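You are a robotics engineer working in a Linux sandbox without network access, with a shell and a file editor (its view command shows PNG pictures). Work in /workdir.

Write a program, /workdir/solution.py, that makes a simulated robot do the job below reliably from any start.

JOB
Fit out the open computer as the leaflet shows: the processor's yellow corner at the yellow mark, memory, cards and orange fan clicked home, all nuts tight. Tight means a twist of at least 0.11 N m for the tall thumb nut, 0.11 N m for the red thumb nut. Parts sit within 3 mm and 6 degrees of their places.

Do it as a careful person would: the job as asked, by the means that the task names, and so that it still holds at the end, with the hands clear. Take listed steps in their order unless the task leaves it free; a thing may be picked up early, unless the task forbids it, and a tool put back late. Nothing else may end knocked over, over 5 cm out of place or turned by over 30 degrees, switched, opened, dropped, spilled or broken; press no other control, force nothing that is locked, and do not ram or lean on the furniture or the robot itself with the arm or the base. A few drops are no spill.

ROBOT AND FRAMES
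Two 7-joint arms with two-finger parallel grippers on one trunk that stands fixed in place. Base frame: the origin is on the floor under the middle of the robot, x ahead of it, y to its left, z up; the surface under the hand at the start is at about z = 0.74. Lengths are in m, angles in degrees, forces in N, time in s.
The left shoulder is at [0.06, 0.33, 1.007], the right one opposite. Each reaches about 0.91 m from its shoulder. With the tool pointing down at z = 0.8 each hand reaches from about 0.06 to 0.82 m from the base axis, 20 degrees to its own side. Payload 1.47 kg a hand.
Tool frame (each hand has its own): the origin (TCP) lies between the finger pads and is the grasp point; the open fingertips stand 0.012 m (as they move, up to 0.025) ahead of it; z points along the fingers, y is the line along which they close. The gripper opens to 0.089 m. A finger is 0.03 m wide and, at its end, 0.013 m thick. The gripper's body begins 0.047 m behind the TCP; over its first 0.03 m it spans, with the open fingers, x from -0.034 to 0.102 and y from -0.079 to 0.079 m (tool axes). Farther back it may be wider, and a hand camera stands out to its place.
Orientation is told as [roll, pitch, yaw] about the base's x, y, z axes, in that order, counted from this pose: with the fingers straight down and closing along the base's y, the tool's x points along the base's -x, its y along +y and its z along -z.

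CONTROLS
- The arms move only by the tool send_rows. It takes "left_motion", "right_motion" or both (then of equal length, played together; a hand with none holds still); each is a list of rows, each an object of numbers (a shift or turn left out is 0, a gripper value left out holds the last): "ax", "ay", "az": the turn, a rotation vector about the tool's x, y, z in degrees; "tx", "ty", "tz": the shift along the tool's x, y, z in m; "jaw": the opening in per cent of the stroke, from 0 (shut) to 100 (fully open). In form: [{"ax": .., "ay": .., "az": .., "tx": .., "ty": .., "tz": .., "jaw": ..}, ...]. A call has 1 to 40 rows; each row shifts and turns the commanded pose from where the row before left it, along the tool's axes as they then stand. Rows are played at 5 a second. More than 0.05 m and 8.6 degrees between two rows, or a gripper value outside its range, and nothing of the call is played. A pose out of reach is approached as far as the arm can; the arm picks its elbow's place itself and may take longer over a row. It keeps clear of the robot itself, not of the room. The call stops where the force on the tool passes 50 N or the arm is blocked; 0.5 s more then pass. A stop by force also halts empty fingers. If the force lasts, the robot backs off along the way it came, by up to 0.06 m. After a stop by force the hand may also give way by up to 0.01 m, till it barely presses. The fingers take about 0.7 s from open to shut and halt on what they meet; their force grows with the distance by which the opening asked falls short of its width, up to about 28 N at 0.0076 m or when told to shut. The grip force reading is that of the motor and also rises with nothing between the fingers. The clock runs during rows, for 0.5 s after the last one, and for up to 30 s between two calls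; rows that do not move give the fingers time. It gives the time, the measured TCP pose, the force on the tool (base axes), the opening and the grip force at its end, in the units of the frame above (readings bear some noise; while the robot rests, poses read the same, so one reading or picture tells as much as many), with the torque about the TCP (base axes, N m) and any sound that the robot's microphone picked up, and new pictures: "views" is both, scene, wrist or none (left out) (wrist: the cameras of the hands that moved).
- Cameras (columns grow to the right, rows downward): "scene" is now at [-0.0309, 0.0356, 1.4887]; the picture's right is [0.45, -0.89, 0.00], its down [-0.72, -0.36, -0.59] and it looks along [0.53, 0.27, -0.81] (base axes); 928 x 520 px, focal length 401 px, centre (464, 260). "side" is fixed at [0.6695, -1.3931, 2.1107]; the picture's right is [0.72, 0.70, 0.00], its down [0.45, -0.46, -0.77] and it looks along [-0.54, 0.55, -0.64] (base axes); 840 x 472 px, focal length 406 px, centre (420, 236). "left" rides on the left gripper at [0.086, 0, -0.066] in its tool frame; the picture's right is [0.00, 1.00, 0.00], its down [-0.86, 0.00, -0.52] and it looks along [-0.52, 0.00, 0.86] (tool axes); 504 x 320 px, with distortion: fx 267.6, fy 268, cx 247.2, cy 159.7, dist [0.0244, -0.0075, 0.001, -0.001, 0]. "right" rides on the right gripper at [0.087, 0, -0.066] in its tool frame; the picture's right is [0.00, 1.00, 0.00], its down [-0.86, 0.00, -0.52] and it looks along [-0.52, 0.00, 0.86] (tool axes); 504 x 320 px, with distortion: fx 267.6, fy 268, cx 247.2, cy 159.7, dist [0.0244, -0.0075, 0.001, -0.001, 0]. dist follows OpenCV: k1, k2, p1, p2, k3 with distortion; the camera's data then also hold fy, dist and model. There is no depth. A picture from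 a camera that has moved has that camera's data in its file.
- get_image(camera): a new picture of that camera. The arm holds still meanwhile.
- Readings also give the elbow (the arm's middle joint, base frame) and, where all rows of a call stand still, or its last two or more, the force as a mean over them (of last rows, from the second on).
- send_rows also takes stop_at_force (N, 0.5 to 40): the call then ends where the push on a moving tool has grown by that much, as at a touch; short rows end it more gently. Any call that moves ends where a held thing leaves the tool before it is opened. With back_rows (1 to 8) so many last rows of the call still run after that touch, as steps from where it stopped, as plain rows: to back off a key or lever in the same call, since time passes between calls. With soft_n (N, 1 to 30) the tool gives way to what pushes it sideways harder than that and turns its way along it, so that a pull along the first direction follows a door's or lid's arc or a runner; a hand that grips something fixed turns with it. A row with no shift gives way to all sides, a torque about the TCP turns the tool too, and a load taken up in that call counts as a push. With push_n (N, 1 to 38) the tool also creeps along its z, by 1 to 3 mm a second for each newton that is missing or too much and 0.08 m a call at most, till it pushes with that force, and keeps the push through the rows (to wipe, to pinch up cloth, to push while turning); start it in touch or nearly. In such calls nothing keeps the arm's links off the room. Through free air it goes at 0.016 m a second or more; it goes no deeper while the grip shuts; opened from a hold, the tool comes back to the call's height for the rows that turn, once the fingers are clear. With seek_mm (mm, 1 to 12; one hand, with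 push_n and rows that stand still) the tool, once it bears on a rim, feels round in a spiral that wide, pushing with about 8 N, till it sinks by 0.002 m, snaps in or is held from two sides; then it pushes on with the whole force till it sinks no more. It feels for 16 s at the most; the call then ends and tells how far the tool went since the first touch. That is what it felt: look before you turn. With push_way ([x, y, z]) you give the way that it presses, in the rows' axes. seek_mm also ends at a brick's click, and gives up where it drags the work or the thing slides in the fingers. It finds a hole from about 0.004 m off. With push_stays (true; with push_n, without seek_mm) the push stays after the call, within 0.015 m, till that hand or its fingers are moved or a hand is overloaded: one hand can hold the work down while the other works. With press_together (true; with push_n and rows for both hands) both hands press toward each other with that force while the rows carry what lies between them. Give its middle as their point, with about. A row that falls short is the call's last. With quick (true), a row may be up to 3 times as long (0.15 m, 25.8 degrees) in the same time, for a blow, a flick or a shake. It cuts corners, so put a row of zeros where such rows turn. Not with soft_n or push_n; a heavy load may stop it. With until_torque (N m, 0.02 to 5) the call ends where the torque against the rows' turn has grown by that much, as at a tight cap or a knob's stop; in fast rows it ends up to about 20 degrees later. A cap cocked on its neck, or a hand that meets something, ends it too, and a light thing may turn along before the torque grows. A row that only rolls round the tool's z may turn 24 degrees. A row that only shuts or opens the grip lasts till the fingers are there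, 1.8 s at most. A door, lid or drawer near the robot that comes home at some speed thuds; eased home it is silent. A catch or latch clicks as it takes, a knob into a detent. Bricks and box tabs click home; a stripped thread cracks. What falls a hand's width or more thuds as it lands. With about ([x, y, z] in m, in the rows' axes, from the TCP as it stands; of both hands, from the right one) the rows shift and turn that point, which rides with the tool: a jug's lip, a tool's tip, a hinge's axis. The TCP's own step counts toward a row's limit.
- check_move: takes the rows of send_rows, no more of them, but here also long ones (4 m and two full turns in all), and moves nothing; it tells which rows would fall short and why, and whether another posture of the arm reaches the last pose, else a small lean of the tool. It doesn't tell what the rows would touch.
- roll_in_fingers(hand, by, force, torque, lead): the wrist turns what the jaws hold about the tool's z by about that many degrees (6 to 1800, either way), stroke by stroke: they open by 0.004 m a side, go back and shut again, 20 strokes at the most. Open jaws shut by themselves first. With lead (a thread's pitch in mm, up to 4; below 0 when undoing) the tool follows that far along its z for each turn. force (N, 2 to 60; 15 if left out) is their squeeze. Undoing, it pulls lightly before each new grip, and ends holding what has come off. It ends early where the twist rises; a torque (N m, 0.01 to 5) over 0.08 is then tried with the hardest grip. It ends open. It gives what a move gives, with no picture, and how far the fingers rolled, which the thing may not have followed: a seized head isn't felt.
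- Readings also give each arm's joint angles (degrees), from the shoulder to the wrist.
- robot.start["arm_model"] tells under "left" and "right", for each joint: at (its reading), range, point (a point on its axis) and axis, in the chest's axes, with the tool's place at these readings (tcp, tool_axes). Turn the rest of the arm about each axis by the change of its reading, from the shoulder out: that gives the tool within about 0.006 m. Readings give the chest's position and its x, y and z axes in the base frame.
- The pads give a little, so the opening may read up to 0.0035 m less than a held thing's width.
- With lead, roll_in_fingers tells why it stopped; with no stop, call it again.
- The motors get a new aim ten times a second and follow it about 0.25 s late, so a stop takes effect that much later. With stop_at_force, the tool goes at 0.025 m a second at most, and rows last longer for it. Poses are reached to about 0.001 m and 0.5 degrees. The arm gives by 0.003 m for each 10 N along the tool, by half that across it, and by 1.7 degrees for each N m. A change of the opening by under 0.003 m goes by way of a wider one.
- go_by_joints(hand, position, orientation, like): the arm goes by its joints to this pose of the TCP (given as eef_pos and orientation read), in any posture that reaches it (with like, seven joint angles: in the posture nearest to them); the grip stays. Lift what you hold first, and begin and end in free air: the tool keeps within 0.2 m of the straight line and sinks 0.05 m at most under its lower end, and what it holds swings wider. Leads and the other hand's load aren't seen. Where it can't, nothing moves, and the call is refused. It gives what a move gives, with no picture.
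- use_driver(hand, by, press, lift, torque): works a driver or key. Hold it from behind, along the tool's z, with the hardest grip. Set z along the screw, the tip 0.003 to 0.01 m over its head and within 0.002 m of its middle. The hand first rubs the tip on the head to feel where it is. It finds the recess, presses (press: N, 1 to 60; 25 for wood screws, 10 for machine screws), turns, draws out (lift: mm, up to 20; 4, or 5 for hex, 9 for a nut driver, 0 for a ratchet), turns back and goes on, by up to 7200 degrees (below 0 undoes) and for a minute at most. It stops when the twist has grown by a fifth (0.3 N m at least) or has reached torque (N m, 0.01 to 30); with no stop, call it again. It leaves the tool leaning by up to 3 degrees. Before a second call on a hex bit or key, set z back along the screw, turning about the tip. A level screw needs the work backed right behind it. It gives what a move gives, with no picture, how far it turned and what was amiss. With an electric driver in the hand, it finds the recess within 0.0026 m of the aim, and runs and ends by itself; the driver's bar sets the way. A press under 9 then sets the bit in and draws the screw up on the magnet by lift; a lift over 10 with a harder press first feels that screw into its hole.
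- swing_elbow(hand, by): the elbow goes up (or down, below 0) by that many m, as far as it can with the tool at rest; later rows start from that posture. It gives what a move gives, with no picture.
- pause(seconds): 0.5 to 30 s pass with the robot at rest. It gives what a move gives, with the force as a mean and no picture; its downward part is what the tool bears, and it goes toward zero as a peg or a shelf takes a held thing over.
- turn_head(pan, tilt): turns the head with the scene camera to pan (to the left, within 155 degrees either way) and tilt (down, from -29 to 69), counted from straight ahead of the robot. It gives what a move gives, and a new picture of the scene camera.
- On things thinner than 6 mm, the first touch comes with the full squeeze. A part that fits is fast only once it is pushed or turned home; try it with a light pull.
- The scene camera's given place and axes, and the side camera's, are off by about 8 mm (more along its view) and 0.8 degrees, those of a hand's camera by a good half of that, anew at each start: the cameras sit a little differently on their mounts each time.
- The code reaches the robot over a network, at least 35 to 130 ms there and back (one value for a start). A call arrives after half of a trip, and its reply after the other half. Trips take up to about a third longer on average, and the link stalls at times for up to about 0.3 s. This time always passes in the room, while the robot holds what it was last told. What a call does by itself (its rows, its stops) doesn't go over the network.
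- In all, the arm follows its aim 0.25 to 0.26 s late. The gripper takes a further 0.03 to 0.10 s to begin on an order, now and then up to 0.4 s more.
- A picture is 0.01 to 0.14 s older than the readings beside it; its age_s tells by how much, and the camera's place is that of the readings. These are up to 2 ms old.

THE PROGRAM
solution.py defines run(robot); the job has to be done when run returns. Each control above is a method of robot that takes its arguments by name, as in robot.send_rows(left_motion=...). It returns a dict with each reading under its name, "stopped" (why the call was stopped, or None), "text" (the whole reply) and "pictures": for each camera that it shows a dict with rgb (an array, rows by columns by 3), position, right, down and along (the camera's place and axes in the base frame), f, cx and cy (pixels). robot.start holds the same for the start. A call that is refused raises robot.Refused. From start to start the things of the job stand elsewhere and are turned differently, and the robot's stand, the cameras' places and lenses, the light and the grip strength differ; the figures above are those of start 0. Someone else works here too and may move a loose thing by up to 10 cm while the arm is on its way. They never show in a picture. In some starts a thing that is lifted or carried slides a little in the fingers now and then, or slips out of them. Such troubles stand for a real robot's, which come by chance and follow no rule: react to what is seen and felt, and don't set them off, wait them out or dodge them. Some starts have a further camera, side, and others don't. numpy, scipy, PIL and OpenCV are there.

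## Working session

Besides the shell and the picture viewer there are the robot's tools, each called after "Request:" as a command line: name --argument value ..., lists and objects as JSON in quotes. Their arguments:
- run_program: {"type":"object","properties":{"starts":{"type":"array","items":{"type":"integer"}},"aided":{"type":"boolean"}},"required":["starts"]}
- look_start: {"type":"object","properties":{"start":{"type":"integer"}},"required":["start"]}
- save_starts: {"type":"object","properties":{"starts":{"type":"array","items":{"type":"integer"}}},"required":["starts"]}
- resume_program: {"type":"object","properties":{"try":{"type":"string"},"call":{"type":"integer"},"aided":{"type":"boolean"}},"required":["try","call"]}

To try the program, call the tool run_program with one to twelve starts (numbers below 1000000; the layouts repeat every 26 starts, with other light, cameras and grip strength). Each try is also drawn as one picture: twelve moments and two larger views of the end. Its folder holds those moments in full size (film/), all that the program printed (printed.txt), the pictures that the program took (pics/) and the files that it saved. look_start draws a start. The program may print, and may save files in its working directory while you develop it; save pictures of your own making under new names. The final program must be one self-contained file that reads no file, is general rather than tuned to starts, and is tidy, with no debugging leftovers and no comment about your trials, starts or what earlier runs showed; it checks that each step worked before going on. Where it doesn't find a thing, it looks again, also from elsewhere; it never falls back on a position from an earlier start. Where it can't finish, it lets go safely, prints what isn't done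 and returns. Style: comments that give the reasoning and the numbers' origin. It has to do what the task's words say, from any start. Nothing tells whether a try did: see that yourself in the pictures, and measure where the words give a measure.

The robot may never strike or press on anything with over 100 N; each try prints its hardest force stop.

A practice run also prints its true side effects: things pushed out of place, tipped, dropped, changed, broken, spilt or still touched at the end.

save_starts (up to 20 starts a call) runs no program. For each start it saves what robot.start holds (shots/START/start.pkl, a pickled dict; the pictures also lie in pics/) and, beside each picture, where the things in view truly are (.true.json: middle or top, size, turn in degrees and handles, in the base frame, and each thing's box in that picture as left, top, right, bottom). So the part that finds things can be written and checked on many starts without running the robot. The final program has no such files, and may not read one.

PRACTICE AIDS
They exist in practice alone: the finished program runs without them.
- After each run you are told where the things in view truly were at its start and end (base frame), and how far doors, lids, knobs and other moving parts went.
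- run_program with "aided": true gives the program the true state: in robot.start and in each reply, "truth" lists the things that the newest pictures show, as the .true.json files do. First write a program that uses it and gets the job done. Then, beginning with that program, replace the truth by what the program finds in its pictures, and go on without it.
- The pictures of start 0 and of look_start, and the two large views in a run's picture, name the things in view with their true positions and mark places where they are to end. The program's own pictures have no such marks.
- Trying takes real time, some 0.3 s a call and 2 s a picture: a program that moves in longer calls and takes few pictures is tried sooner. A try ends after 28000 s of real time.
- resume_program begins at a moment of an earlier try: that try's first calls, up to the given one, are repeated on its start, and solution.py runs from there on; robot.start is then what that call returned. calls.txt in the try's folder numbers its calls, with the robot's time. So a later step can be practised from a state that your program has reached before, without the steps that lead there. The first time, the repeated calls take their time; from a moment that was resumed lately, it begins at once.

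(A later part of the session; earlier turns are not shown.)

```bash
cd /workdir && cat src/00_head.py src/20_models.py src/35_fit.py
```

```text
"""Fit out the open computer as its leaflet shows.

Every thing on the table has a model made of a few coloured solids.  The hand
cameras are calibrated on the case, the models are fitted to their pictures, and
the same models keep the grippers clear of everything.  Each part is then taken
home in a loop of look, plan, act and check, so a part that was moved, has slid
or has fallen is simply found and planned for again.

Lengths are in mm and poses are 4 x 4 matrices; only class Hand speaks to the
robot, in its metres.
"""
import itertools

import cv2
import numpy as np
from scipy.spatial import ConvexHull
from scipy.spatial.transform import Rotation

cv2.setNumThreads(1)
TABLE = 740.0  # height of the table top, from the task
X, Y, Z = np.eye(3)
RANDOM = np.random.default_rng(0)
# -------------------------------------------------------------------- models
# All sizes were measured in the hand cameras' pictures.  A part's frame has its origin in
# the middle of the part and, when the part is home, the axes of the case.

# A paint looks different where it faces up and where it faces sideways, so it has two shades.
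SHADES, SIDE = 30, 1
(ANY, CLOTH, GREEN, BLUE, RED, YELLOW, ORANGE, WOOD, BLACK, DARK, METAL, WHITE, TEAL, GOLD,
 PRINT) = range(0, SHADES, 2)


def box(paint, x, y, z, kind=BOX):
    """Each extent is (from, to), or one number for that much to either side of 0."""
    ends = np.array([sorted(e) if np.ndim(e) else (-e, e) for e in (x, y, z)], float)
    return Solids(pose(ends.mean(1))[None], np.diff(ends).T / 2, np.array([kind]), np.array([paint]))


def rod(paint, radius, x, y, z):
    """The one coordinate that is given as (from, to) names the axis."""
    axis = [np.ndim(e) for e in (x, y, z)].index(1)
    solid = box(paint, radius, radius, np.ptp((x, y, z)[axis]) / 2, ROD)
    return solid.at(pose([np.mean(e) for e in (x, y, z)], (90 * Y, 90 * X, 0 * Z)[axis]))


def tray(paint, x, y, z, wall):
    """Four walls, given by their outer faces."""
    return Solids.join([box(paint, (x[0], x[0] + wall), y, z), box(paint, (x[1] - wall, x[1]), y, z),
                        box(paint, x, (y[0], y[0] + wall), z), box(paint, x, (y[1] - wall, y[1]), z)])


def edges_of(half, kind):
    """Points and directions along the edges of one solid, about 4 mm apart."""
    if kind == ROD:
        turn = np.linspace(0, 2 * np.pi, int(8 + half[0]), endpoint=False)
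        c, s = np.cos(turn), np.sin(turn)
        return [np.column_stack([c * half[0], s * half[0], 0 * c + z, -s, c, 0 * c])
                for z in (-half[2], half[2])]
    ring = [(-1, -1), (1, -1), (1, 1), (-1, 1)] if kind == BOX else [(-1, -1), (1, -1), (-1, 1)]
    lines = [((*a, z), (*b, z)) for a, b in zip(ring, ring[1:] + ring[:1]) for z in (-1, 1)]
    out = []
    for a, b in half * np.array(lines + [((*a, -1), (*a, 1)) for a in ring]):
        count = int(min(norm(b - a) / 4 + 0.3, 20))
        share = (np.arange(count)[:, None] + 1) / (count + 1)
        out.append(np.hstack([a + share * (b - a), np.tile(unit(b - a), (count, 1))]))
    return out


def skin_of(solids, count):
    """Points spread evenly over the outside: places, normals, paints and the area of each."""
    faces = 4 * solids.half.prod(1, keepdims=True) / solids.half
    pick = np.searchsorted(np.cumsum(faces) / faces.sum(), RANDOM.random(20 * count))
    which, axis = np.divmod(pick, 3)
    normal = np.eye(3)[axis] * RANDOM.choice((-1, 1), (len(pick), 1))
    p = np.where(normal != 0, normal, RANDOM.uniform(-1, 1, normal.shape))
    curved = (solids.kind[which] == ROD) & (axis < 2)
    p[curved, :2] = normal[curved, :2] = unit(p[curved, :2])
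    R = solids.T[which, :3, :3]
    normal = np.einsum('nij,nj->ni', R, normal)
    p = np.einsum('nij,nj->ni', R, p * solids.half[which]) + solids.T[which, :3, 3]
    keep = np.flatnonzero(solids.contain(p - 0.02 * normal) & ~solids.contain(p + 0.02 * normal))
    area = 2 * faces.sum() * len(keep) / len(p)
    # Farthest-point thinning spreads them much more evenly than chance would.
    spots, chosen = np.hstack([p, 5 * normal])[keep], [0]
    gap = norm(spots - spots[0])
    while len(chosen) < min(count, len(keep)):
        chosen.append(gap.argmax())
        gap = np.minimum(gap, norm(spots - spots[chosen[-1]]))
    keep = keep[chosen]
    return p[keep], normal[keep], solids.paint[which[keep]], area / len(keep)


def resting_sides(solids, edge_points):
    """The directions that may point up on a table: faces of the hull with the centre of mass over them."""
    hull = ConvexHull(np.vstack([edge_points, *solids[solids.kind != ROD].corners()])).equations
    centre = np.average(solids.T[:, :3, 3], 0, solids.half.prod(1))
    feet = centre - (hull[:, :3] @ centre + hull[:, 3])[:, None] * hull[:, :3]
    return -hull[(feet @ hull[:, :3].T + hull[:, 3]).max(1) < 1e-3, :3]


class Model:
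    """The solids of a thing, with sample points on their edges and on their outside."""

    def __init__(self, name, solids, points=160, loose=True, yaw=180):
        self.name, self.solids, self.loose, self.yaw = name, Solids.join(solids), loose, yaw
        edges = [np.vstack(edges_of(h, k)) for h, k in zip(self.solids.half, self.solids.kind)]
        self.edge_point = np.vstack([apply(T, e[:, :3]) for T, e in zip(self.solids.T, edges)])
        self.edge_way = np.vstack([e[:, 3:] @ T[:3, :3].T for T, e in zip(self.solids.T, edges)])
        self.skin, self.normal, self.paint, self.area = skin_of(self.solids, points)
        self.shades = np.union1d(self.paint, self.paint + SIDE)
        self.corners = self.solids.corners().reshape(-1, 3)
        self.radius = norm(self.corners).max()
        self.ups = resting_sides(self.solids, self.edge_point) if loose else Z[None]
        # Turned about its first solid, which is its most striking one, it looks much the same.
        pivot = pose(self.solids.T[0, :3, 3])
        turns = [0 * Z, 180 * Z, 180 * X, 180 * Y, 90 * Z, -90 * Z, 90 * X, -90 * X]
        self.lookalikes = pivot @ pose(turn=turns[:8 if loose else 1 + yaw // 180]) @ inverse(pivot)


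def fitting(paint, x, y, top):
    """A glossy block on the board; its sides mirror the board's green."""
    return Solids.join([box(GREEN, x, y, (12, top - 2)), box(paint, x, y, (top - 2, top))])


SOCKET = (-81, 7.6)
CASE = Model('case', [
    box(METAL, (-165.5, 153), 135, (0, 7)),
    box(GREEN, (-162.5, 36.2), (-126, 76.2), (7, 11.7)),
    *(box(METAL, (-165.5, 153), (133.3 * s, 135.2 * s), (7, 25.2)) for s in (-1, 1)),
    box(METAL, (-165.5, -163.8), 135.2, (7, 93.6)),
    box(BLACK, (153, 165), 134.5, (0, 93.6)),
    Solids.join([
        box(BLACK, 22.4, 22.4, (12, 14)), box(GOLD, 16.35, 16.35, (14, 14.2)),
        *(box(BLACK, (11, 22.2), (20, 22.2), (12, 19)).at(spin(Z, a)) for a in (0, 90, 180, 270)),
        *(box(BLACK, (20, 22.2), (11, 22.2), (12, 19)).at(spin(Z, a)) for a in (0, 90, 180, 270)),
        *(rod(paint, 2.3, x, 0, z) for x in (-50, 50) for paint, z in ((GREEN, (12, 31)), (METAL, (31, 33))))
    ]).at(pose((*SOCKET, 0))),
    box(YELLOW, (-115.5, -97.3), (-26.8, -8.7), (11.7, 12.2), WEDGE),
    *(rod(paint, 2.6, -111 + 12 * k, 55.8, z) for k in range(6) for paint, z in ((GREEN, (12, 20)), (METAL, (20, 21)))),
    *(fitting(BLUE, (x - 4.55, x + 4.55), (-62.6, 77.7), 18.5) for x in (-1.7, 22.3)),
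    fitting(WHITE, (-126.7, -35.2), (-73.2, -64.2), 18.4),
    fitting(WHITE, (-126.7, -97.3), (-117.3, -108.3), 18.4),
    fitting(DARK, (-20.2, 14), (-115.5, -86.4), 17.8),
    fitting(METAL, (-163.8, -152.2), (-41.3, 60.5), 29.5),
    *(tray(BLACK, (40.7, 148), (y - 8.4, y + 8.4), (7, 32), 2.6) for y in (45.7, 69.7, 93.7)),
    *(box(BLACK, (43, 146), (y - 6, y + 6), (7, 7.1)) for y in (45.7, 69.7, 93.7)),
    *(tray(BLACK, (105.3, 137.4), (y - 33.7, y + 33.7), (7, 27.2), 2.8) for y in (-16.4, -92.9)),
    *(rod(METAL, radius, 66.3, y, z) for y in (21.5, 117.9) for radius, z in ((4.4, (7, 77)), (2.5, (77, 93)))),
    tray(METAL, (-160, -1.7), (77.8, 126), (7, 24), 3)], points=700, loose=False)

PROCESSOR = Model('processor', [
    box(GREEN, 19, 19, (-2.25, -0.75)), box(WHITE, 16.5, 16.5, (-0.75, 2.25)),
    box(YELLOW, (-16.3, -3.8), (-16.3, -3.8), (2, 2.3), WEDGE)])
SINK = Model('heat sink', [
    box(METAL, 27, 27, (-11, 17.6)), box(METAL, 60, 9, (-12.5, -10.5)), box(ORANGE, 18, 18, (-17.5, -12.5)),
    *(rod(BLACK, 2.6, x, 0, (-12.55, -10.45)) for x in (-50, 50))])
TALL_NUT = Model('tall thumb nut', [
    rod(GOLD, 8.7, 0, 0, (12, 23)), rod(GOLD, 5.1, 0, 0, (-23.5, 12)), rod(BLACK, 2.5, 0, 0, (-23.55, -22))])
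RED_NUT = Model('red thumb nut', [
    rod(RED, 10.5, 0, 0, (-0.6, 9.5)), rod(RED, 6.6, 0, 0, (-10, -0.6)), rod(BLACK, 2.5, 0, 0, (-10.05, -9))])
TOP_FAN = Model('orange fan', [box(BLACK, 29.7, 29.7, (-9.5, 9.2)), rod(ORANGE, 27, 0, 0, (0, 9.4))])
MEMORY = Model('memory stick', [
    box(BLUE, 3.1, 66.2, (-9, 16.5)), box(GREEN, 0.8, 66.2, (-16.5, -9)),
    box(WHITE, 3.15, 20.5, (-3, 9.8))])
GRAPHICS = Model('graphics card', [
    box(RED, (-72, 73), (4.8, 6.4), (-24.6, 27.7)), box(GOLD, (-33.9, 49.1), (4.8, 6.4), (-32, -24.6)),
    box(METAL, (-73, -72), (-8.7, 8), (-24.6, 32)), box(RED, (-42, 52), (-8.3, 4.8), (-20, 24.6)),
    rod(BLACK, 18.5, 4.7, (-8.4, 0), 2)])
NETWORK = Model('network card', [
    box(GREEN, (-35.5, 36.5), (4.8, 6.4), (-24.6, 28)), box(GOLD, (2, 23.2), (4.8, 6.4), (-32, -24.6)),
    box(METAL, (-36.5, -35.5), (-8.7, 8), (-24.6, 32)), box(DARK, (-1.9, 24), (-1.6, 4.8), (-2.4, 23.3)),
    box(METAL, (-35.5, -17.7), (-7.8, 4.8), (-12.3, 1.2))])
CASE_FAN = Model('case fan', [box(BLACK, 12.2, 29.5, 29.6), rod(METAL, 11.5, (-12.4, 12.4), 0, 0)])
DISK = Model('disk drive', [
    box(METAL, 50, 4.7, 35), box(WHITE, 36, 4.75, (-20, 13)), box(TEAL, 36, 4.75, (13, 25))])
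BAR = Model('clamp bar', [box(YELLOW, 9, 60, 5), *(rod(BLACK, 2.8, 0, y, (-5.05, 5.05)) for y in (-48.2, 48.2))])
SUPPLY = Model('power supply', [box(DARK, 74.8, 20, 41), box(WHITE, 35.5, 20.05, (-12.7, 27))])

RACK = Model('rack', [
    box(WOOD, 143.5, 80.5, (0, 10.5)),
    *(box(WOOD, (x - 4.5, x + 4.5), 70, (10, 18.5)) for x in (-126.5, -84.5)),
    *(box(WOOD, (x - 8, x + 8), (46 * s, 63 * s), (10, 30)) for x in (-126.5, -84.5) for s in (-1, 1)),
    box(WOOD, (-46, -37), (-15.5, 18.5), (10, 18.5)), box(WOOD, (-57, -38), (45.5, 56.5), (10, 19)),
    box(WOOD, (-4, 5), 48, (10, 18.5)), box(WOOD, (-14, -6), 41, (10, 23)),
    *(box(WOOD, (x - 8.5, x + 8.5), 54, (10, 25.7)) for x in (42.3, 84.3, 126.3))], points=300, loose=False)
PEG_BOARD = Model('peg board', [box(WOOD, 110, 24.8, (0, 9.7)), box(WOOD, (75, 95.5), 10, (9.7, 18))], loose=False)
LEAFLET = Model('leaflet', [
    box(WHITE, (0, 4), 209, (4, 340)).at(spin(Y, 30)), box(PRINT, (-0.1, 1), 200, (13, 330)).at(spin(Y, 30)),
    box(WHITE, (0, 180), 209, (0, 4))], points=400, loose=False, yaw=15)
# Where parts normally stand in the rack; a search begins there as well as everywhere else.
RACK_SLOTS = {MEMORY: pose([(-126.8, 0, 28), (-84.8, 0, 28)]), NETWORK: pose([(-48.8, 13, 44)], -90 * Z),
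              GRAPHICS: pose([(-6.2, 7.5, 44)], -90 * Z), DISK: pose([(x, 0, 47) for x in (42.5, 84.5, 126.5)], 90 * Z)}


def fingertip(width):
    """How far the fingertips stand ahead of the TCP; they swing on 55 mm links."""
    return np.sqrt(55 ** 2 - (width / 2 - 9.035) ** 2) - 30.039


def fingers(width):
    y, tip = width / 2, fingertip(width)
    one = Solids.join([box(ANY, 16, (y, y + 6), (tip - 41, tip)), box(ANY, 9, (y, y + 12.5), (tip - 41, tip - 5)),
                       box(ANY, 15, (y, y + 22), (tip - 52, tip - 35)),
                       box(ANY, 15, (y, y + 30), (tip - 70, tip - 52))])
    return Solids.join([one, one.at(spin(Z, 180))])


def palm(width):
    """The gripper's body and the wrist's end; the knuckles swing out as the fingers open."""
    return Solids.join([box(ANY, 8, np.interp(width, (0, 20, 60, 89), (60, 68, 81, 85)), (-90, -44)),
                        box(ANY, (-27, 36), 51, (-155, -47)), box(ANY, (-57, -27), 17, (-120, -84)),
                        rod(ANY, 42, 0, 0, (-270, -155))])


CAMERA = Solids.join([box(ANY, (73, 111), 21, (-100, -67)), box(ANY, (36, 90), 17, (-128, -95))])
def outline(view, thing, solids, owner):
    """The thing's edges that show in the view between two shades: points, normals and the shades."""
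    model, T = thing.model, inverse(view.camera) @ thing.place(view.tools)
    points, ways = [apply(T, model.edge_point)], [model.edge_way @ T[:3, :3].T]
    rods = model.solids[model.solids.kind == ROD].at(T)
    axis, middle, radius = rods.T[:, :3, 2], rods.T[:, :3, 3], rods.half[:, :1]
    side = np.cross(axis, middle)
    sine = np.minimum(radius / (norm(side)[:, None] + 1e-9), 1)
    for sign, share in itertools.product((-1, 1), (-0.8, -0.4, 0, 0.4, 0.8)):  # where sight grazes a rod
        out = sign * np.sqrt(1 - sine ** 2) * unit(side) + sine * np.cross(axis, unit(side))
        points.append(middle + radius * out + share * rods.half[:, 2:] * axis)
        ways.append(axis)
    points, ways = np.vstack(points), np.vstack(ways)
    pixels = view.project(points)
    along = view.project(points + 0.1 * ways) - pixels
    keep = np.flatnonzero((points[:, 2] > 20) & view.inside(pixels, 6)
                          & (norm(along) * points[:, 2] > 0.025 * view.focal[0]))
    keep = keep[cast(view.rays(pixels[keep]), solids)[0] > points[keep, 2] - 0.7]
    points, pixels, normals = points[keep], pixels[keep], unit(along[keep])[:, ::-1] * (1, -1)
    probes = pixels + np.array([-0.3, -1.8, 0.3, 1.8])[:, None, None] * normals
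    _, hit, shades = (a.reshape(4, -1) for a in view.render(probes.reshape(-1, 2), solids))
    keep = ((shades[0] == shades[1]) & (shades[2] == shades[3]) & (shades[0] != shades[2])
            & ((np.append(owner, -1)[hit] != owner[-1]) & (shades // 2 != PRINT // 2)).all(0))
    return apply(inverse(T), points[keep]), normals[keep], shades[::2, keep]


def find_edges(view, pixels, normals, shades, reach):
    """How far along each normal, up to `reach` pixels, the picture has that edge, and how clearly."""
    steps = np.arange(-reach - 3, reach + 4)
    line = pixels[:, None] + steps[:, None] * normals[:, None]
    aside = normals[:, None, ::-1] * (1, -1)
    colour = sum(cv2.remap(view.rgb, (line + k * aside).astype(np.float32), None, cv2.INTER_LINEAR,
                           borderMode=cv2.BORDER_REPLICATE) * (view.gain / 3) for k in (-1, 0, 1))
    slope = norm(colour[:, 2:] - colour[:, :-2])[:, 1:-1]
    codes = colour_codes(colour)
    lean = np.clip(LIKE[codes, shades[0][:, None]].astype(float) - LIKE[codes, shades[1][:, None]], -3, 3)
    change = (lean[:, :-6] + lean[:, 1:-5] - lean[:, 5:-1] - lean[:, 6:]) / 2
    before, peak, after = slope[:, :-2], slope[:, 1:-1], slope[:, 2:]
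    clear = ((peak >= before) & (peak > after)) * peak ** 2 / (peak ** 2 + 15 ** 2) / (1 + np.exp(1.5 - change))
    pick = np.arange(len(pixels)), (clear / (1 + (steps[3:-3] / reach) ** 2)).argmax(1)
    fraction = (after - before)[pick] / (2 * (2 * peak - before - after)[pick] + 1e-6)
    return steps[3:-3][pick[1]] + np.clip(fraction, -0.5, 0.5), clear[pick]


LOOSE = np.array([10, 10, 10, 10, 10, 10.0])
PLUMB = np.array([10, 10, 10, 0.002, 0.002, 10])
LEVEL = np.array([10, 10, 0.01, 0.002, 0.002, 10])
READING = 0.4  # scatter of a view's position: the mean of two readings that scatter by 0.55


def fit(things, views, others, spreads=None, reaches=(6, 4, 3, 2), shaky=False, calibrate=False):
    """Move the things until their edges lie on those in the views (Gauss-Newton).

    `spreads` tell how far each thing may be from where it now is (mm and degrees).  With
    `shaky` each view may shift by the noise of its reading, and with `calibrate` the
    camera's mount is fitted too.  Returns the share of edge points that were met, and their number.
    """
    count, first = len(things), [t.T for t in things]
    known = things + [t for t in others if t not in things and t.T is not None]
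    spread = np.concatenate([*(spreads or [LOOSE] * count), [5, 5, 5, 1, 1, 1] if calibrate else [1e-4] * 6,
                             [READING if shaky else 1e-4] * 3 * len(views)])
    moved = np.concatenate([np.zeros(6 * count + 6), *(view.shift * shaky for view in views)])
    for reach in reaches:
        seen = []
        for v, view in enumerate(views):
            solids, owner = view.scene(known)
            seen += [(k, v, *outline(view, t, solids, owner)) for k, t in enumerate(things)]
        for _ in range(2):
            met, H, g = np.zeros(2), np.diag(spread ** -2.0), -moved / spread ** 2
            for k, v, points, normals, shades in seen:
                if not len(points):
                    continue
                view, thing = views[v], things[k]
                T = thing.place(view.tools)
                p = apply(inverse(view.camera) @ T, points)
                miss, clear = find_edges(view, view.project(p), normals, shades, reach)
                weight = clear / (1 + (3 * miss / reach) ** 2) ** 2
                # Met is within the 0.7 pixels that an edge is found to and the 0.25 mm that a model is good to.
                met += np.sum((np.abs(miss) < 0.7 + 0.25 * view.focal[0] / p[:, 2]) & (clear > 0.2)), len(points)
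                pull = normals * view.focal / p[:, 2:]  # pixels along the normal for each mm
                pull = np.column_stack([pull, -np.sum(pull * p[:, :2], 1) / p[:, 2]])
                world = pull @ view.camera[:3, :3].T
                own = world @ (T @ inverse(thing.T))[:3, :3]
                tool = -pull @ view.mount[:3, :3].T
                J = np.hstack([own, np.radians(np.cross(points @ thing.T[:3, :3].T, own)),
                               tool, np.radians(np.cross(p @ view.mount[:3, :3].T, tool)),
                               -world * (thing.hand != view.hand)])
                at = np.r_[6 * k:6 * k + 6, 6 * count:6 * count + 6, 6 * count + 6 + 3 * v + np.arange(3)]
                H[np.ix_(at, at)] += J.T @ (J * weight[:, None])
                g[at] += J.T @ (weight * miss)
            for k, thing in enumerate(things):  # what is nearly on the table rests on it, if only by a corner
                if thing.hand is None and thing.model.loose and (height := lowest(thing.model, thing.T) - TABLE) < 1.5:
                    J = (lowest(thing.model, nudged(thing.T, np.eye(6) / 2)) - lowest(thing.model, nudged(thing.T, -np.eye(6) / 2)))
                    H[6 * k:6 * k + 6, 6 * k:6 * k + 6] += 20 * np.outer(J, J)
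                    g[6 * k:6 * k + 6] -= 20 * height * J
            moved += (step := np.linalg.solve(H, g))
            for k, thing in enumerate(things):
                thing.T = nudged(first[k], moved[6 * k:6 * k + 6])
            if calibrate:
                views[0].mount[:] = nudged(views[0].mount, step[6 * count:6 * count + 6])
            for view, shift in zip(views, step[6 * count + 6:].reshape(-1, 3)):
                view.tools[view.hand][:3, 3] += shift
                view.shift += shift
    return met[0] / (met[1] + 5), met[1]


def best_fit(thing, views, others, options, reaches=(6, 4, 3, 2), shaky=False):
    """Fit the thing from each option of pose, spread and favour; returns the share of edges met.

    The freer a fit, the more edges it meets by chance, so their number is weighed by the favour.
    """
    results = []
    for thing.T, spread, favour in options:
        share, count = fit([thing], views, others, [spread], reaches, shaky)
        results.append((favour * share * (count + 5), share, thing.T))
    _, share, thing.T = max(results, key=lambda result: result[0])
    return share
```

```bash
cd /workdir && cat src/40_search.py src/60_bench.py
```

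```text
class Canvas:
    """A view at half size, painted over with the known things, to tell what is not yet explained."""

    def __init__(self, view, things):
        self.view = view
        self.pixels, colours = view.grid(2)
        self.shape = tuple((view.size[::-1] + 1) // 2)
        self.codes = colour_codes(colours * view.gain)
        solids, owner = view.scene([t for t in things if t.T is not None])
        self.depth, hit, shade = view.render(self.pixels, solids)
        # Nothing counts where a gripper is, or the leaflet with its pictures of the parts.
        self.depth[(np.append(owner, -1)[hit] == owner[-1]) | (shade // 2 == PRINT // 2)] = 0
        self.now = np.maximum(LIKE[self.codes, np.where(hit < 0, PRINT, shade)], 0).astype(np.float32)

    def paint(self, thing, keep=False):
        """Over the pixels that the thing covers: what they gain, their likelihood and their number."""
        T = inverse(self.view.camera) @ thing.place(self.view.tools)
        if thing.model.loose and not self.view.may_show(T[:3, 3], thing.model.radius):
            return 0, 0, 0
        solids = thing.model.solids.at(T)
        corners = self.view.project(solids.corners().reshape(-1, 3))
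        low, high = np.clip([corners.min(0) / 2, corners.max(0) / 2 + 1], 0, self.shape[::-1]).astype(int)
        at = np.add.outer(np.arange(low[1], high[1]) * self.shape[1], np.arange(low[0], high[0])).ravel()
        depth, hit, shade = self.view.render(self.pixels[at], solids)
        shows = (hit >= 0) & (depth < self.depth[at] + 0.5)
        at, like = at[shows], LIKE[self.codes[at[shows]], shade[shows]].astype(np.float32)
        gain = np.maximum(like - self.now[at], -3) @ STRESS[shade[shows]]
        if keep:
            self.depth[at], self.now[at] = depth[shows], np.maximum(like, 0)
        return gain, like.sum(), len(at)

    def gains(self, shades, blur):
        """For each of the shades, a blurred picture of what it would gain at each pixel."""
        gains = np.maximum(LIKE[self.codes[:, None], shades].T - self.now, -0.8 / blur) * (self.depth > 0)
        return np.array([cv2.GaussianBlur(g.reshape(self.shape), (0, 0), blur).ravel() for g in gains])

    def index(self, points):
        """The pixel of each point (camera's frame), and whether the point shows there."""
        scale = 0.5 / np.maximum(points[..., 2], 1)
        column, row = ((points[..., i] * scale * float(self.view.focal[i]) + float(self.view.centre[i] + 1) / 2).astype(np.int32)
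                       for i in (0, 1))
        shows = (column > 0) & (column < self.shape[1]) & (row > 0) & (row < self.shape[0]) & (points[..., 2] > 20)
        at = (row * self.shape[1] + column) * shows
        return at, shows & (points[..., 2] < self.depth[at] + 6)


def votes(canvases, shades, points):
    """For each point, the mean gain of the best of the shades over the views that show it."""
    total, count = np.zeros((2, len(points)))
    for canvas in canvases:
        at, shows = canvas.index(apply(inverse(canvas.view.camera), points))
        total += canvas.gains(shades, 1).max(0)[at] * shows
        count += shows
    return total / (count + 0.7)


def floor_grid(x, y, step=8):
    return np.stack(np.meshgrid(np.arange(*x, step), np.arange(*y, step), [TABLE], indexing='ij'), -1)[:, :, 0]


def find_table(views):
    """The table's extents in x and y: the rectangle that holds the most of its colour."""
    grid = floor_grid((150, 1100), (-350, 1000))
    blank = Thing(Model('blank', [box(ANY, (150, 1100), (-350, 1000), (0, TABLE))], 1), np.eye(4))
    vote = votes([Canvas(v, [blank]) for v in views], [CLOTH], grid.reshape(-1, 3)).reshape(grid.shape[:2])
    worth = np.where(vote > 0.7, 1, -0.1)
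    spans = [slice(None)] * 2
    for axis in (1, 0, 1, 0):
        spans[axis] = slice(None)
        total = np.append(0, np.cumsum(worth[tuple(spans)].sum(1 - axis)))
        end = np.argmax(total - np.minimum.accumulate(total))
        spans[axis] = slice(total[:end + 1].argmin(), end)
    top = grid[tuple(spans)]
    return np.array([top[0, 0, :2] - 4, top[-1, -1, :2] + 4]).T


def lowest(model, T):
    """Height of the model's lowest point."""
    solids = model.solids
    up = (T[..., None, 2:3, :3] @ solids.T[:, :3, :3])[..., 0, :] * solids.half
    down = np.where(solids.kind == ROD, norm(up[..., :2]) + np.abs(up[..., 2]), np.abs(up).sum(-1))
    return (T[..., 2, :3] @ solids.T[:, :3, 3].T - down).min(-1) + T[..., 2, 3]


SIDES_UP = pose(turn=[0 * X, 180 * X, 90 * X, -90 * X, 90 * Y, -90 * Y])


def guesses(model, canvases, x, y, count, free):
    """Random poses about the places that have the model's paints: at rest, or if `free` also leaning or raised."""
    grid = floor_grid(x, y)
    heights = np.array([4, 18, 36, 56])
    points = grid.reshape(-1, 3) + heights[:, None, None] * Z
    vote = votes(canvases, model.shades, points.reshape(-1, 3)).reshape(-1, *grid.shape[:2]).max(0)
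    vote = cv2.GaussianBlur(np.clip(vote, 0, 0.8), (0, 0), 0.3 + model.radius / 40)
    chance = (vote.ravel() + 1e-6) ** 4
    turn = np.tile(np.eye(4), (count, 1, 1))
    lift = np.zeros(count)
    if model.loose:
        turn[:count // 2] = SIDES_UP[RANDOM.integers(6, size=count // 2)]
    if free:
        leans = RANDOM.normal(size=(count, 3)) * (25, 25, 0) * (RANDOM.random((count, 1)) < 0.4)
        turn = pose(turn=leans) @ turn
        lift = RANDOM.choice([0, 0, 0, 6, 12, 12, 20, 30], count)
    T = spin(Z, RANDOM.uniform(-model.yaw, model.yaw, count)) @ turn
    spots = grid.reshape(-1, 3)[RANDOM.choice(len(chance), count, p=chance / chance.sum())]
    return shifted(T, spots + RANDOM.uniform(-4, 4, (count, 3)) * (1, 1, 0) + np.outer(lift - lowest(model, T), Z))


def rough_worth(model, poses, canvases, maps, share):
    """What each pose would gain, by a share of the model's skin points, and how well it is seen."""
    count = int(len(model.skin) * share)
    skin, normal = model.skin[:count].astype(np.float32), model.normal[:count].astype(np.float32)
    shade = np.searchsorted(model.shades, model.paint[:count]) + (poses[:, 2, :3] @ normal.T < 0.55)
    total, weight = np.zeros((2, len(poses)))
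    for canvas, gains in zip(canvases, maps):
        T = (inverse(canvas.view.camera) @ poses).astype(np.float32)
        some = np.flatnonzero(canvas.view.may_show(T[:, :3, 3], model.radius))
        T = T[some]
        at, shows = canvas.index(apply(T, skin))
        eye = inverse(T)[:, :3, 3]
        facing = np.maximum(eye @ normal.T - np.sum(skin * normal, 1), 0) / norm(eye)[:, None]
        total[some] += (gains[shade[some], at] * shows * facing) @ STRESS[model.paint[:count]] * 300 / norm(eye)
        weight[some] += 300 / norm(eye) * shows.mean(1)
    sunk = np.maximum(TABLE - 3 - lowest(model, poses), 0)
    return total * np.exp(-sunk / 10), np.sqrt(weight + 1)


def gap_of(thing, others):
    """How far the thing floats above all others or, below 0, is sunk in one; the rack has slots for that."""
    gaps = [(clearance(thing.model.solids, thing.T, t.model.solids.at(t.T))[0], t.model is RACK)
            for t in others if t is not thing and t.T is not None and t.hand is None]
    return min(max(gap, 0) if slotted else gap for gap, slotted in gaps)


def worth(thing, canvases, others):
    """The exact gain of the thing, tempered by how well it is seen and by how it is borne."""
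    gain, _, pixels = np.array([c.paint(thing) for c in canvases]).T
    far = np.array([norm(c.view.camera[:3, 3] - thing.T[:3, 3]) for c in canvases])
    seen = np.sum(300 / far * np.minimum(3 * pixels * far ** 2 / (np.max(pixels * far ** 2) + 1), 1))
    return max(np.sum(gain * far), 1) / np.sqrt(seen + 1) * np.interp(gap_of(thing, others), (-15, -5, 3, 8), (0.3, 1, 1, 0.7))


def likeness(thing, canvases):
    """How well the pixels that the thing would cover have its colours, and are better for it."""
    gain, like, pixels = np.sum([c.paint(thing) for c in canvases], 0)
    return gain / (pixels + 20)


def facing(thing, views, most):
    """The views that show the most of the thing from the nearest."""
    shown = []
    for view in views:
        points = apply(inverse(view.camera) @ thing.place(view.tools), thing.model.skin[:40])
        points = points[(points[:, 2] > 20) & view.inside(view.project(points))]
        free = cast(points / points[:, 2:], view.grippers.at(inverse(view.camera)))[0] > points[:, 2]
        shown.append(np.sum(free / norm(points)))
    return [views[i] for i in np.argsort(shown)[::-1][:most] if shown[i] > 0]


def search(model, canvases, others, x, y, seeds, free):
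    """The best place for one more thing of this model within the ranges x and y.

    Random guesses and the seeds climb uphill, ever fewer and in ever finer steps.
    Returns the thing, its likeness and its share of edges met.
    """
    T = np.vstack([guesses(model, canvases, x, y, 3000, free), np.reshape(seeds, (-1, 4, 4))])
    step = np.array([1, 1, 0.6, 1, 1, 1] if free else [1, 1, 0, 0, 0, 1])
    step = step * np.repeat([2 + model.radius / 15, 3 + 200 / model.radius], 3)
    for keep, rounds, blur, share, size in ((120, 4, 1.7, 0.3, 1), (24, 7, 1.1, 0.6, 0.6), (10, 10, 0.6, 1, 0.3)):
        maps = [c.gains(model.shades, blur) for c in canvases]
        T = distinct(model, T[np.argsort(-np.divide(*rough_worth(model, T, canvases, maps, share)))], keep)
        if keep < 100:
            T = np.vstack([T, (T[:2, None] @ model.lookalikes[1:4]).reshape(-1, 4, 4)])
        for _ in range(rounds):
            steps = RANDOM.normal(size=(len(T), 8, 6)) * step * size * (RANDOM.random((len(T), 8, 6)) < 0.5)
            steps[:, 0] = 0
            tries = nudged(T[:, None], steps)
            value = rough_worth(model, tries.reshape(-1, 4, 4), canvases, maps, share)[0]
            T = tries[np.arange(len(T)), value.reshape(len(T), -1).argmax(1)]
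    return polish(model, T, canvases, others)


def polish(model, poses, canvases, others):
    """Fit the best few of the poses, then the lookalikes of the winner, by their edges."""
    views = [c.view for c in canvases]

    def best(poses, count):
        return sorted((Thing(model, T) for T in poses), key=lambda t: -worth(t, canvases, others))[:count]

    def fitted(few):
        met = [refit(thing, views, others) for thing in few]
        return max(zip(few, met), key=lambda pair: worth(pair[0], canvases, others) * (pair[1] + 0.1))

    thing, met = fitted(best(poses, 3))
    if met > 0.15:
        thing, met = fitted(best(thing.T @ model.lookalikes, 2) + [Thing(model, at_rest(thing, upright=True))])
    return thing, likeness(thing, canvases), met


def distinct(model, poses, count):
    """The first of the poses, leaving out those that all but repeat an earlier one."""
    poses = poses[:5 * count]
    marks = apply(poses, model.skin[:4]).reshape(-1, 12)
    poses = poses[~np.tril(norm(marks[:, None] - marks) < 6, -1).any(1)]
    crowd = np.tril(norm(poses[:, None, :3, 3] - poses[:, :3, 3]) < model.radius, -1).sum(1)
    return poses[np.argsort(crowd > count // 4, kind='stable')[:count]]


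def levelled(thing, ups=SIDES_UP[:, 2, :3]):
    """The pose nearest to the thing's own in which one of these directions of it points up."""
    up = thing.T[:3, :3] @ ups[np.argmax(ups @ thing.T[2, :3])]
    return nudged(thing.T, np.append(0 * Z, unit(np.cross(up, Z)) * angle(up, Z)))


def at_rest(thing, upright=False):
    T = levelled(thing, Z[None] if upright else thing.model.ups)
    return shifted(T, (TABLE - lowest(thing.model, T)) * Z)


def stray(thing, T):
    """How far the corners of the thing are from where the pose would have them."""
    return norm(apply(thing.T, thing.model.corners) - apply(T, thing.model.corners)).max()


def freedom(thing):
    """How a thing may move in a fit: one that nearly rests on the table, or is nearly level, is set so."""
    for T, most, spread in ((at_rest(thing), 2.5 if thing.model.loose else np.inf, LEVEL), (levelled(thing), 1.0, PLUMB)):
        if stray(thing, T) < most:
            thing.T = T
            return spread
    return LOOSE


def refit(thing, views, others):
    """Fit one thing by its edges; the search leaves a large one some 15 pixels off."""
    views = facing(thing, views, 6 if thing.model.loose else 10)
    if not thing.model.loose:
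        return fit([thing], views, others, [freedom(thing)], (16, 13, 10, 6, 4, 2))[0]
    fit([thing], views, others)
    return fit([thing], views, others, [freedom(thing)], (2,))[0]


def settle(thing, views, others):
    """Fit a thing to close views: at rest on the table, or level, unless these plainly fit worse."""
    rest, level = at_rest(thing), levelled(thing)
    borne = gap_of(thing, [t for t in others if t.model.name != 'table']) < 3  # else nothing could hold it up
    options = [(T, spread, favour) for T, spread, favour in (
        (rest, LEVEL, 1.1 if borne else 1.6), (level, PLUMB, 1.08), (thing.T, LOOSE, 1)) if stray(thing, T) < 9]
    return best_fit(thing, views, others, options, (4, 3, 2), shaky=True)
# ------------------------------------------------------------------ the bench
HIGH = TABLE + 120  # hands travel above this; the tallest things, the red nuts, end 107 mm up
APART = 140  # go_by_joints refuses to bring the two hands much closer than this
FAR = 3000
FLOOR, CLUTTER = (box(ANY, FAR, FAR, (0, top)) for top in (TABLE, HIGH - 12))
PARKED = {'left': tool_pose((350, 550, 1120), (0, 0, 90)), 'right': tool_pose((300, -350, 1150), (0, 0, 90))}
# Three poses from which the left camera takes in all of the table ahead of its shoulder.
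OVERVIEW = [tool_pose((455, 275, 1100), (0, 0, 40)), tool_pose((485, 355, 1100), (0, 0, -40)),
            tool_pose((480, 300, 1110), (0, 20, 180))]
# The tool's turns for looking at what lies on the table, and for looking in under the other gripper.
FROM_ABOVE, FROM_ASIDE = ((spin(Z, range(0, 360, 30))[:, None] @ pose(turn=leans) @ DOWN).reshape(-1, 4, 4) for leans in (
    [-15 * Y, 0 * Y, 15 * Y, 30 * Y, 10 * Y + 20 * X, 10 * Y - 20 * X], [-15 * Y, -30 * Y, -45 * Y]))
# Joint steps that lift the tool and that draw it in, both without tilting it.
LIFT, TUCK = np.array([[0, -1, 0, 0, 0, 1, 0], [0, -1, 0, 1, 0, 0, 0]])


class Bench:
    """Both hands and all that is known of the table, with the ways to move among it."""

    def __init__(self, robot):
        readings = dict(robot.start)
        self.robot = robot
        self.hands = self.left, self.right = [Hand(robot, name, readings) for name in PARKED]
        self.case, self.leaflet, self.rack = Thing(CASE), Thing(LEAFLET), Thing(RACK)
        self.things = [self.case, self.leaflet, self.rack] + [Thing(model) for model in (  # the large ones are sought first
            PEG_BOARD, *sorted((model for model, _ in STEPS), key=lambda m: -m.area * len(m.skin)))]
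        self.trunk = Solids.join([rod(ANY, 75, *hand.arm.shoulder[:2], (0, 900)) for hand in self.hands])
        self.room = Solids.join([FLOOR, self.trunk])
        self.x = self.y = None  # the table's extent
        self.bumps = []  # solids where a part that was being put down met something unseen

    @property
    def known(self):
        return [t for t in self.things if t.T is not None]

    def other(self, hand):
        return self.hands[hand is self.left]

    def place(self, thing):
        return thing.place({hand: hand.tool for hand in self.hands})

    def carry_seated(self):
        for thing in self.things:
            if thing.seat is not None:
                thing.T = self.case.T @ thing.seat

    def obstacles(self, *but):
        solids = [t.model.solids.at(t.T) for t in self.known if t not in but and not t.hand]
        if self.x is not None and self.leaflet.T is None:  # it leans somewhere at the back of the table
            solids.append(box(ANY, (self.x[0] + 430, FAR), FAR, TABLE + 310))
        return Solids.join([self.room] + solids)

    def under_leaflet(self, spot):
        return self.leaflet.T is not None and clearance(box(ANY, 3, 3, 3), pose(spot), solids_of([self.leaflet]), 300 * Z)[0] < 0

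    def set_table(self, extents):
        """A wooden table adjoins on the right.  Keep out of its things, of the walls and of a cabinet."""
        (x0, x1), (y0, y1), slab = *extents, (TABLE - 25, TABLE)
        tops = Model('table', [box(CLOTH, *extents, slab), box(WOOD, (x0, x1), (y0 - 40, y0 - 8), slab)], 1, loose=False)
        self.things[:int(self.x is not None)] = [Thing(tops, np.eye(4))]
        self.x, self.y = extents
        self.room = Solids.join([
            FLOOR, self.trunk, box(ANY, (x1, FAR), FAR, FAR), box(ANY, FAR, (y1 + 20, FAR), FAR),
            box(ANY, (-FAR, x0 - 150), (y1 - 330, FAR), TABLE + 160), box(ANY, FAR, (-FAR, y0 - 85), TABLE + 12),
            box(ANY, (x0 + 295, FAR), (-FAR, y0 - 45), TABLE + 65), box(ANY, (x0 + 315, FAR), (-FAR, y0 - 70), TABLE + 235)])

    def passable(self, hand, start, end, fixed):
        """Whether the arm gets from one posture to the other, clear of everything.

        go_by_joints would take another way if this one strayed by 200 mm or sank by 50 mm.
        """
        share = np.linspace(0, 1, int(np.abs(end - start).max() / 4) + 3)[:, None]
        links = hand.arm.links(start + share * (end - start))
        tools = links[:, 6] @ hand.arm.first
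        path = tools[:, :3, 3]
        if (norm(path - path[0] - share * (path[-1] - path[0])).max() > 150 or path[:, 2].min() < path[[0, -1], 2].min() - 35
                or np.any((end < hand.arm.limits[0]) | (end > hand.arm.limits[1]))):
            return False
        gaps = np.min([clearance(hand.body(), tools, fixed), *(clearance(hand.arm.limbs[k], links[:, k], fixed) for k in (3, 5))], 0)
        return gaps.min() > min(8, gaps[0] - 1, gaps[-1] - 1) and gaps[-1] > 0

    def round_about(self, hand):
        """All that a travelling hand has to keep clear of."""
        other = self.other(hand)
        return Solids.join([CLUTTER, self.obstacles(), other.body().at(other.tool), other.arm.solids(other.joints)])

    def travel(self, hand, goal, *then, alone=True):
        """Take the hand through free air to the goal, in a posture from which rows reach the poses `then`.

        If it works `alone`, the other hand is parked first.
        """
        if alone:
            self.park(self.other(hand))
        fixed = self.round_about(hand)
        hand.meant, goal = goal, hand.arm.within_reach(goal)
        ends, strain = (a[0] for a in hand.arm.course(*(T[None] for T in (goal, *then))))
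        strain = strain + np.abs(ends - hand.joints).max(1) / 200
        detours = [lift * LIFT + tuck * TUCK for tuck in (0, 20, 40) for lift in (0, 6, 14)]
        routes = [(0, ())] + list(itertools.product(detours, ((0.5,), (0, 0.5, 1))))
        for end in ends[np.argsort(strain)[:np.isfinite(strain).sum()]]:
            for detour, shares in routes:
                stops = [hand.joints + share * (end - hand.joints) + detour for share in shares]
                if all(self.passable(hand, a, b, fixed) for a, b in zip([hand.joints] + stops, stops + [end])):
                    try:
                        for stop in stops:
                            hand.go(hand.arm.tool(stop), stop)
                        return hand.go(goal, end)
                    except Refusal:  # even from close by: it is the posture, not the way
                        break
        # The robot may have turned a joint right round; it finds its own way back, near where the tool is.
        above = hand.arm.within_reach(shifted(hand.aim, 60 * Z + 30 * unit(hand.arm.shoulder - hand.aim[:3, 3])))
        usual = hand.arm.postures(above[None])[0][0, 0]
        if np.abs(usual - hand.joints)[:6].max() > 120:
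            hand.go(above, usual)
        raise Mishap('there is no free way for the arm')

    def park(self, hand):
        if norm(hand.tool[:3, 3] - PARKED[hand.name][:3, 3]) > 20:
            self.travel(hand, PARKED[hand.name], alone=False)

    def gate(self, hand, tool, way):
        """The pose along `way` from the tool pose at which the hand and its load are high enough to travel."""
        low = apply(tool, hand.body().corners().reshape(-1, 3))[:, 2].min()
        return shifted(tool, way * max(HIGH + 4 - low, 0) / max(way[2], 0.4))

    def rise(self, hand):
        """Up to travelling height: a load goes straight up, empty fingers back along their own axis."""
        beside = not hand.load and norm((hand.aim - self.other(hand).aim)[:3, 3]) < APART - 20
        gate = self.gate(hand, hand.aim @ pose(-APART * beside * Z), Z if hand.load else -hand.aim[:3, 2])
        if norm((gate - hand.aim)[:3, 3]) > 6 and hand.slide(gate, touch=16):
            raise Mishap('the hand caught on something as it rose')
```

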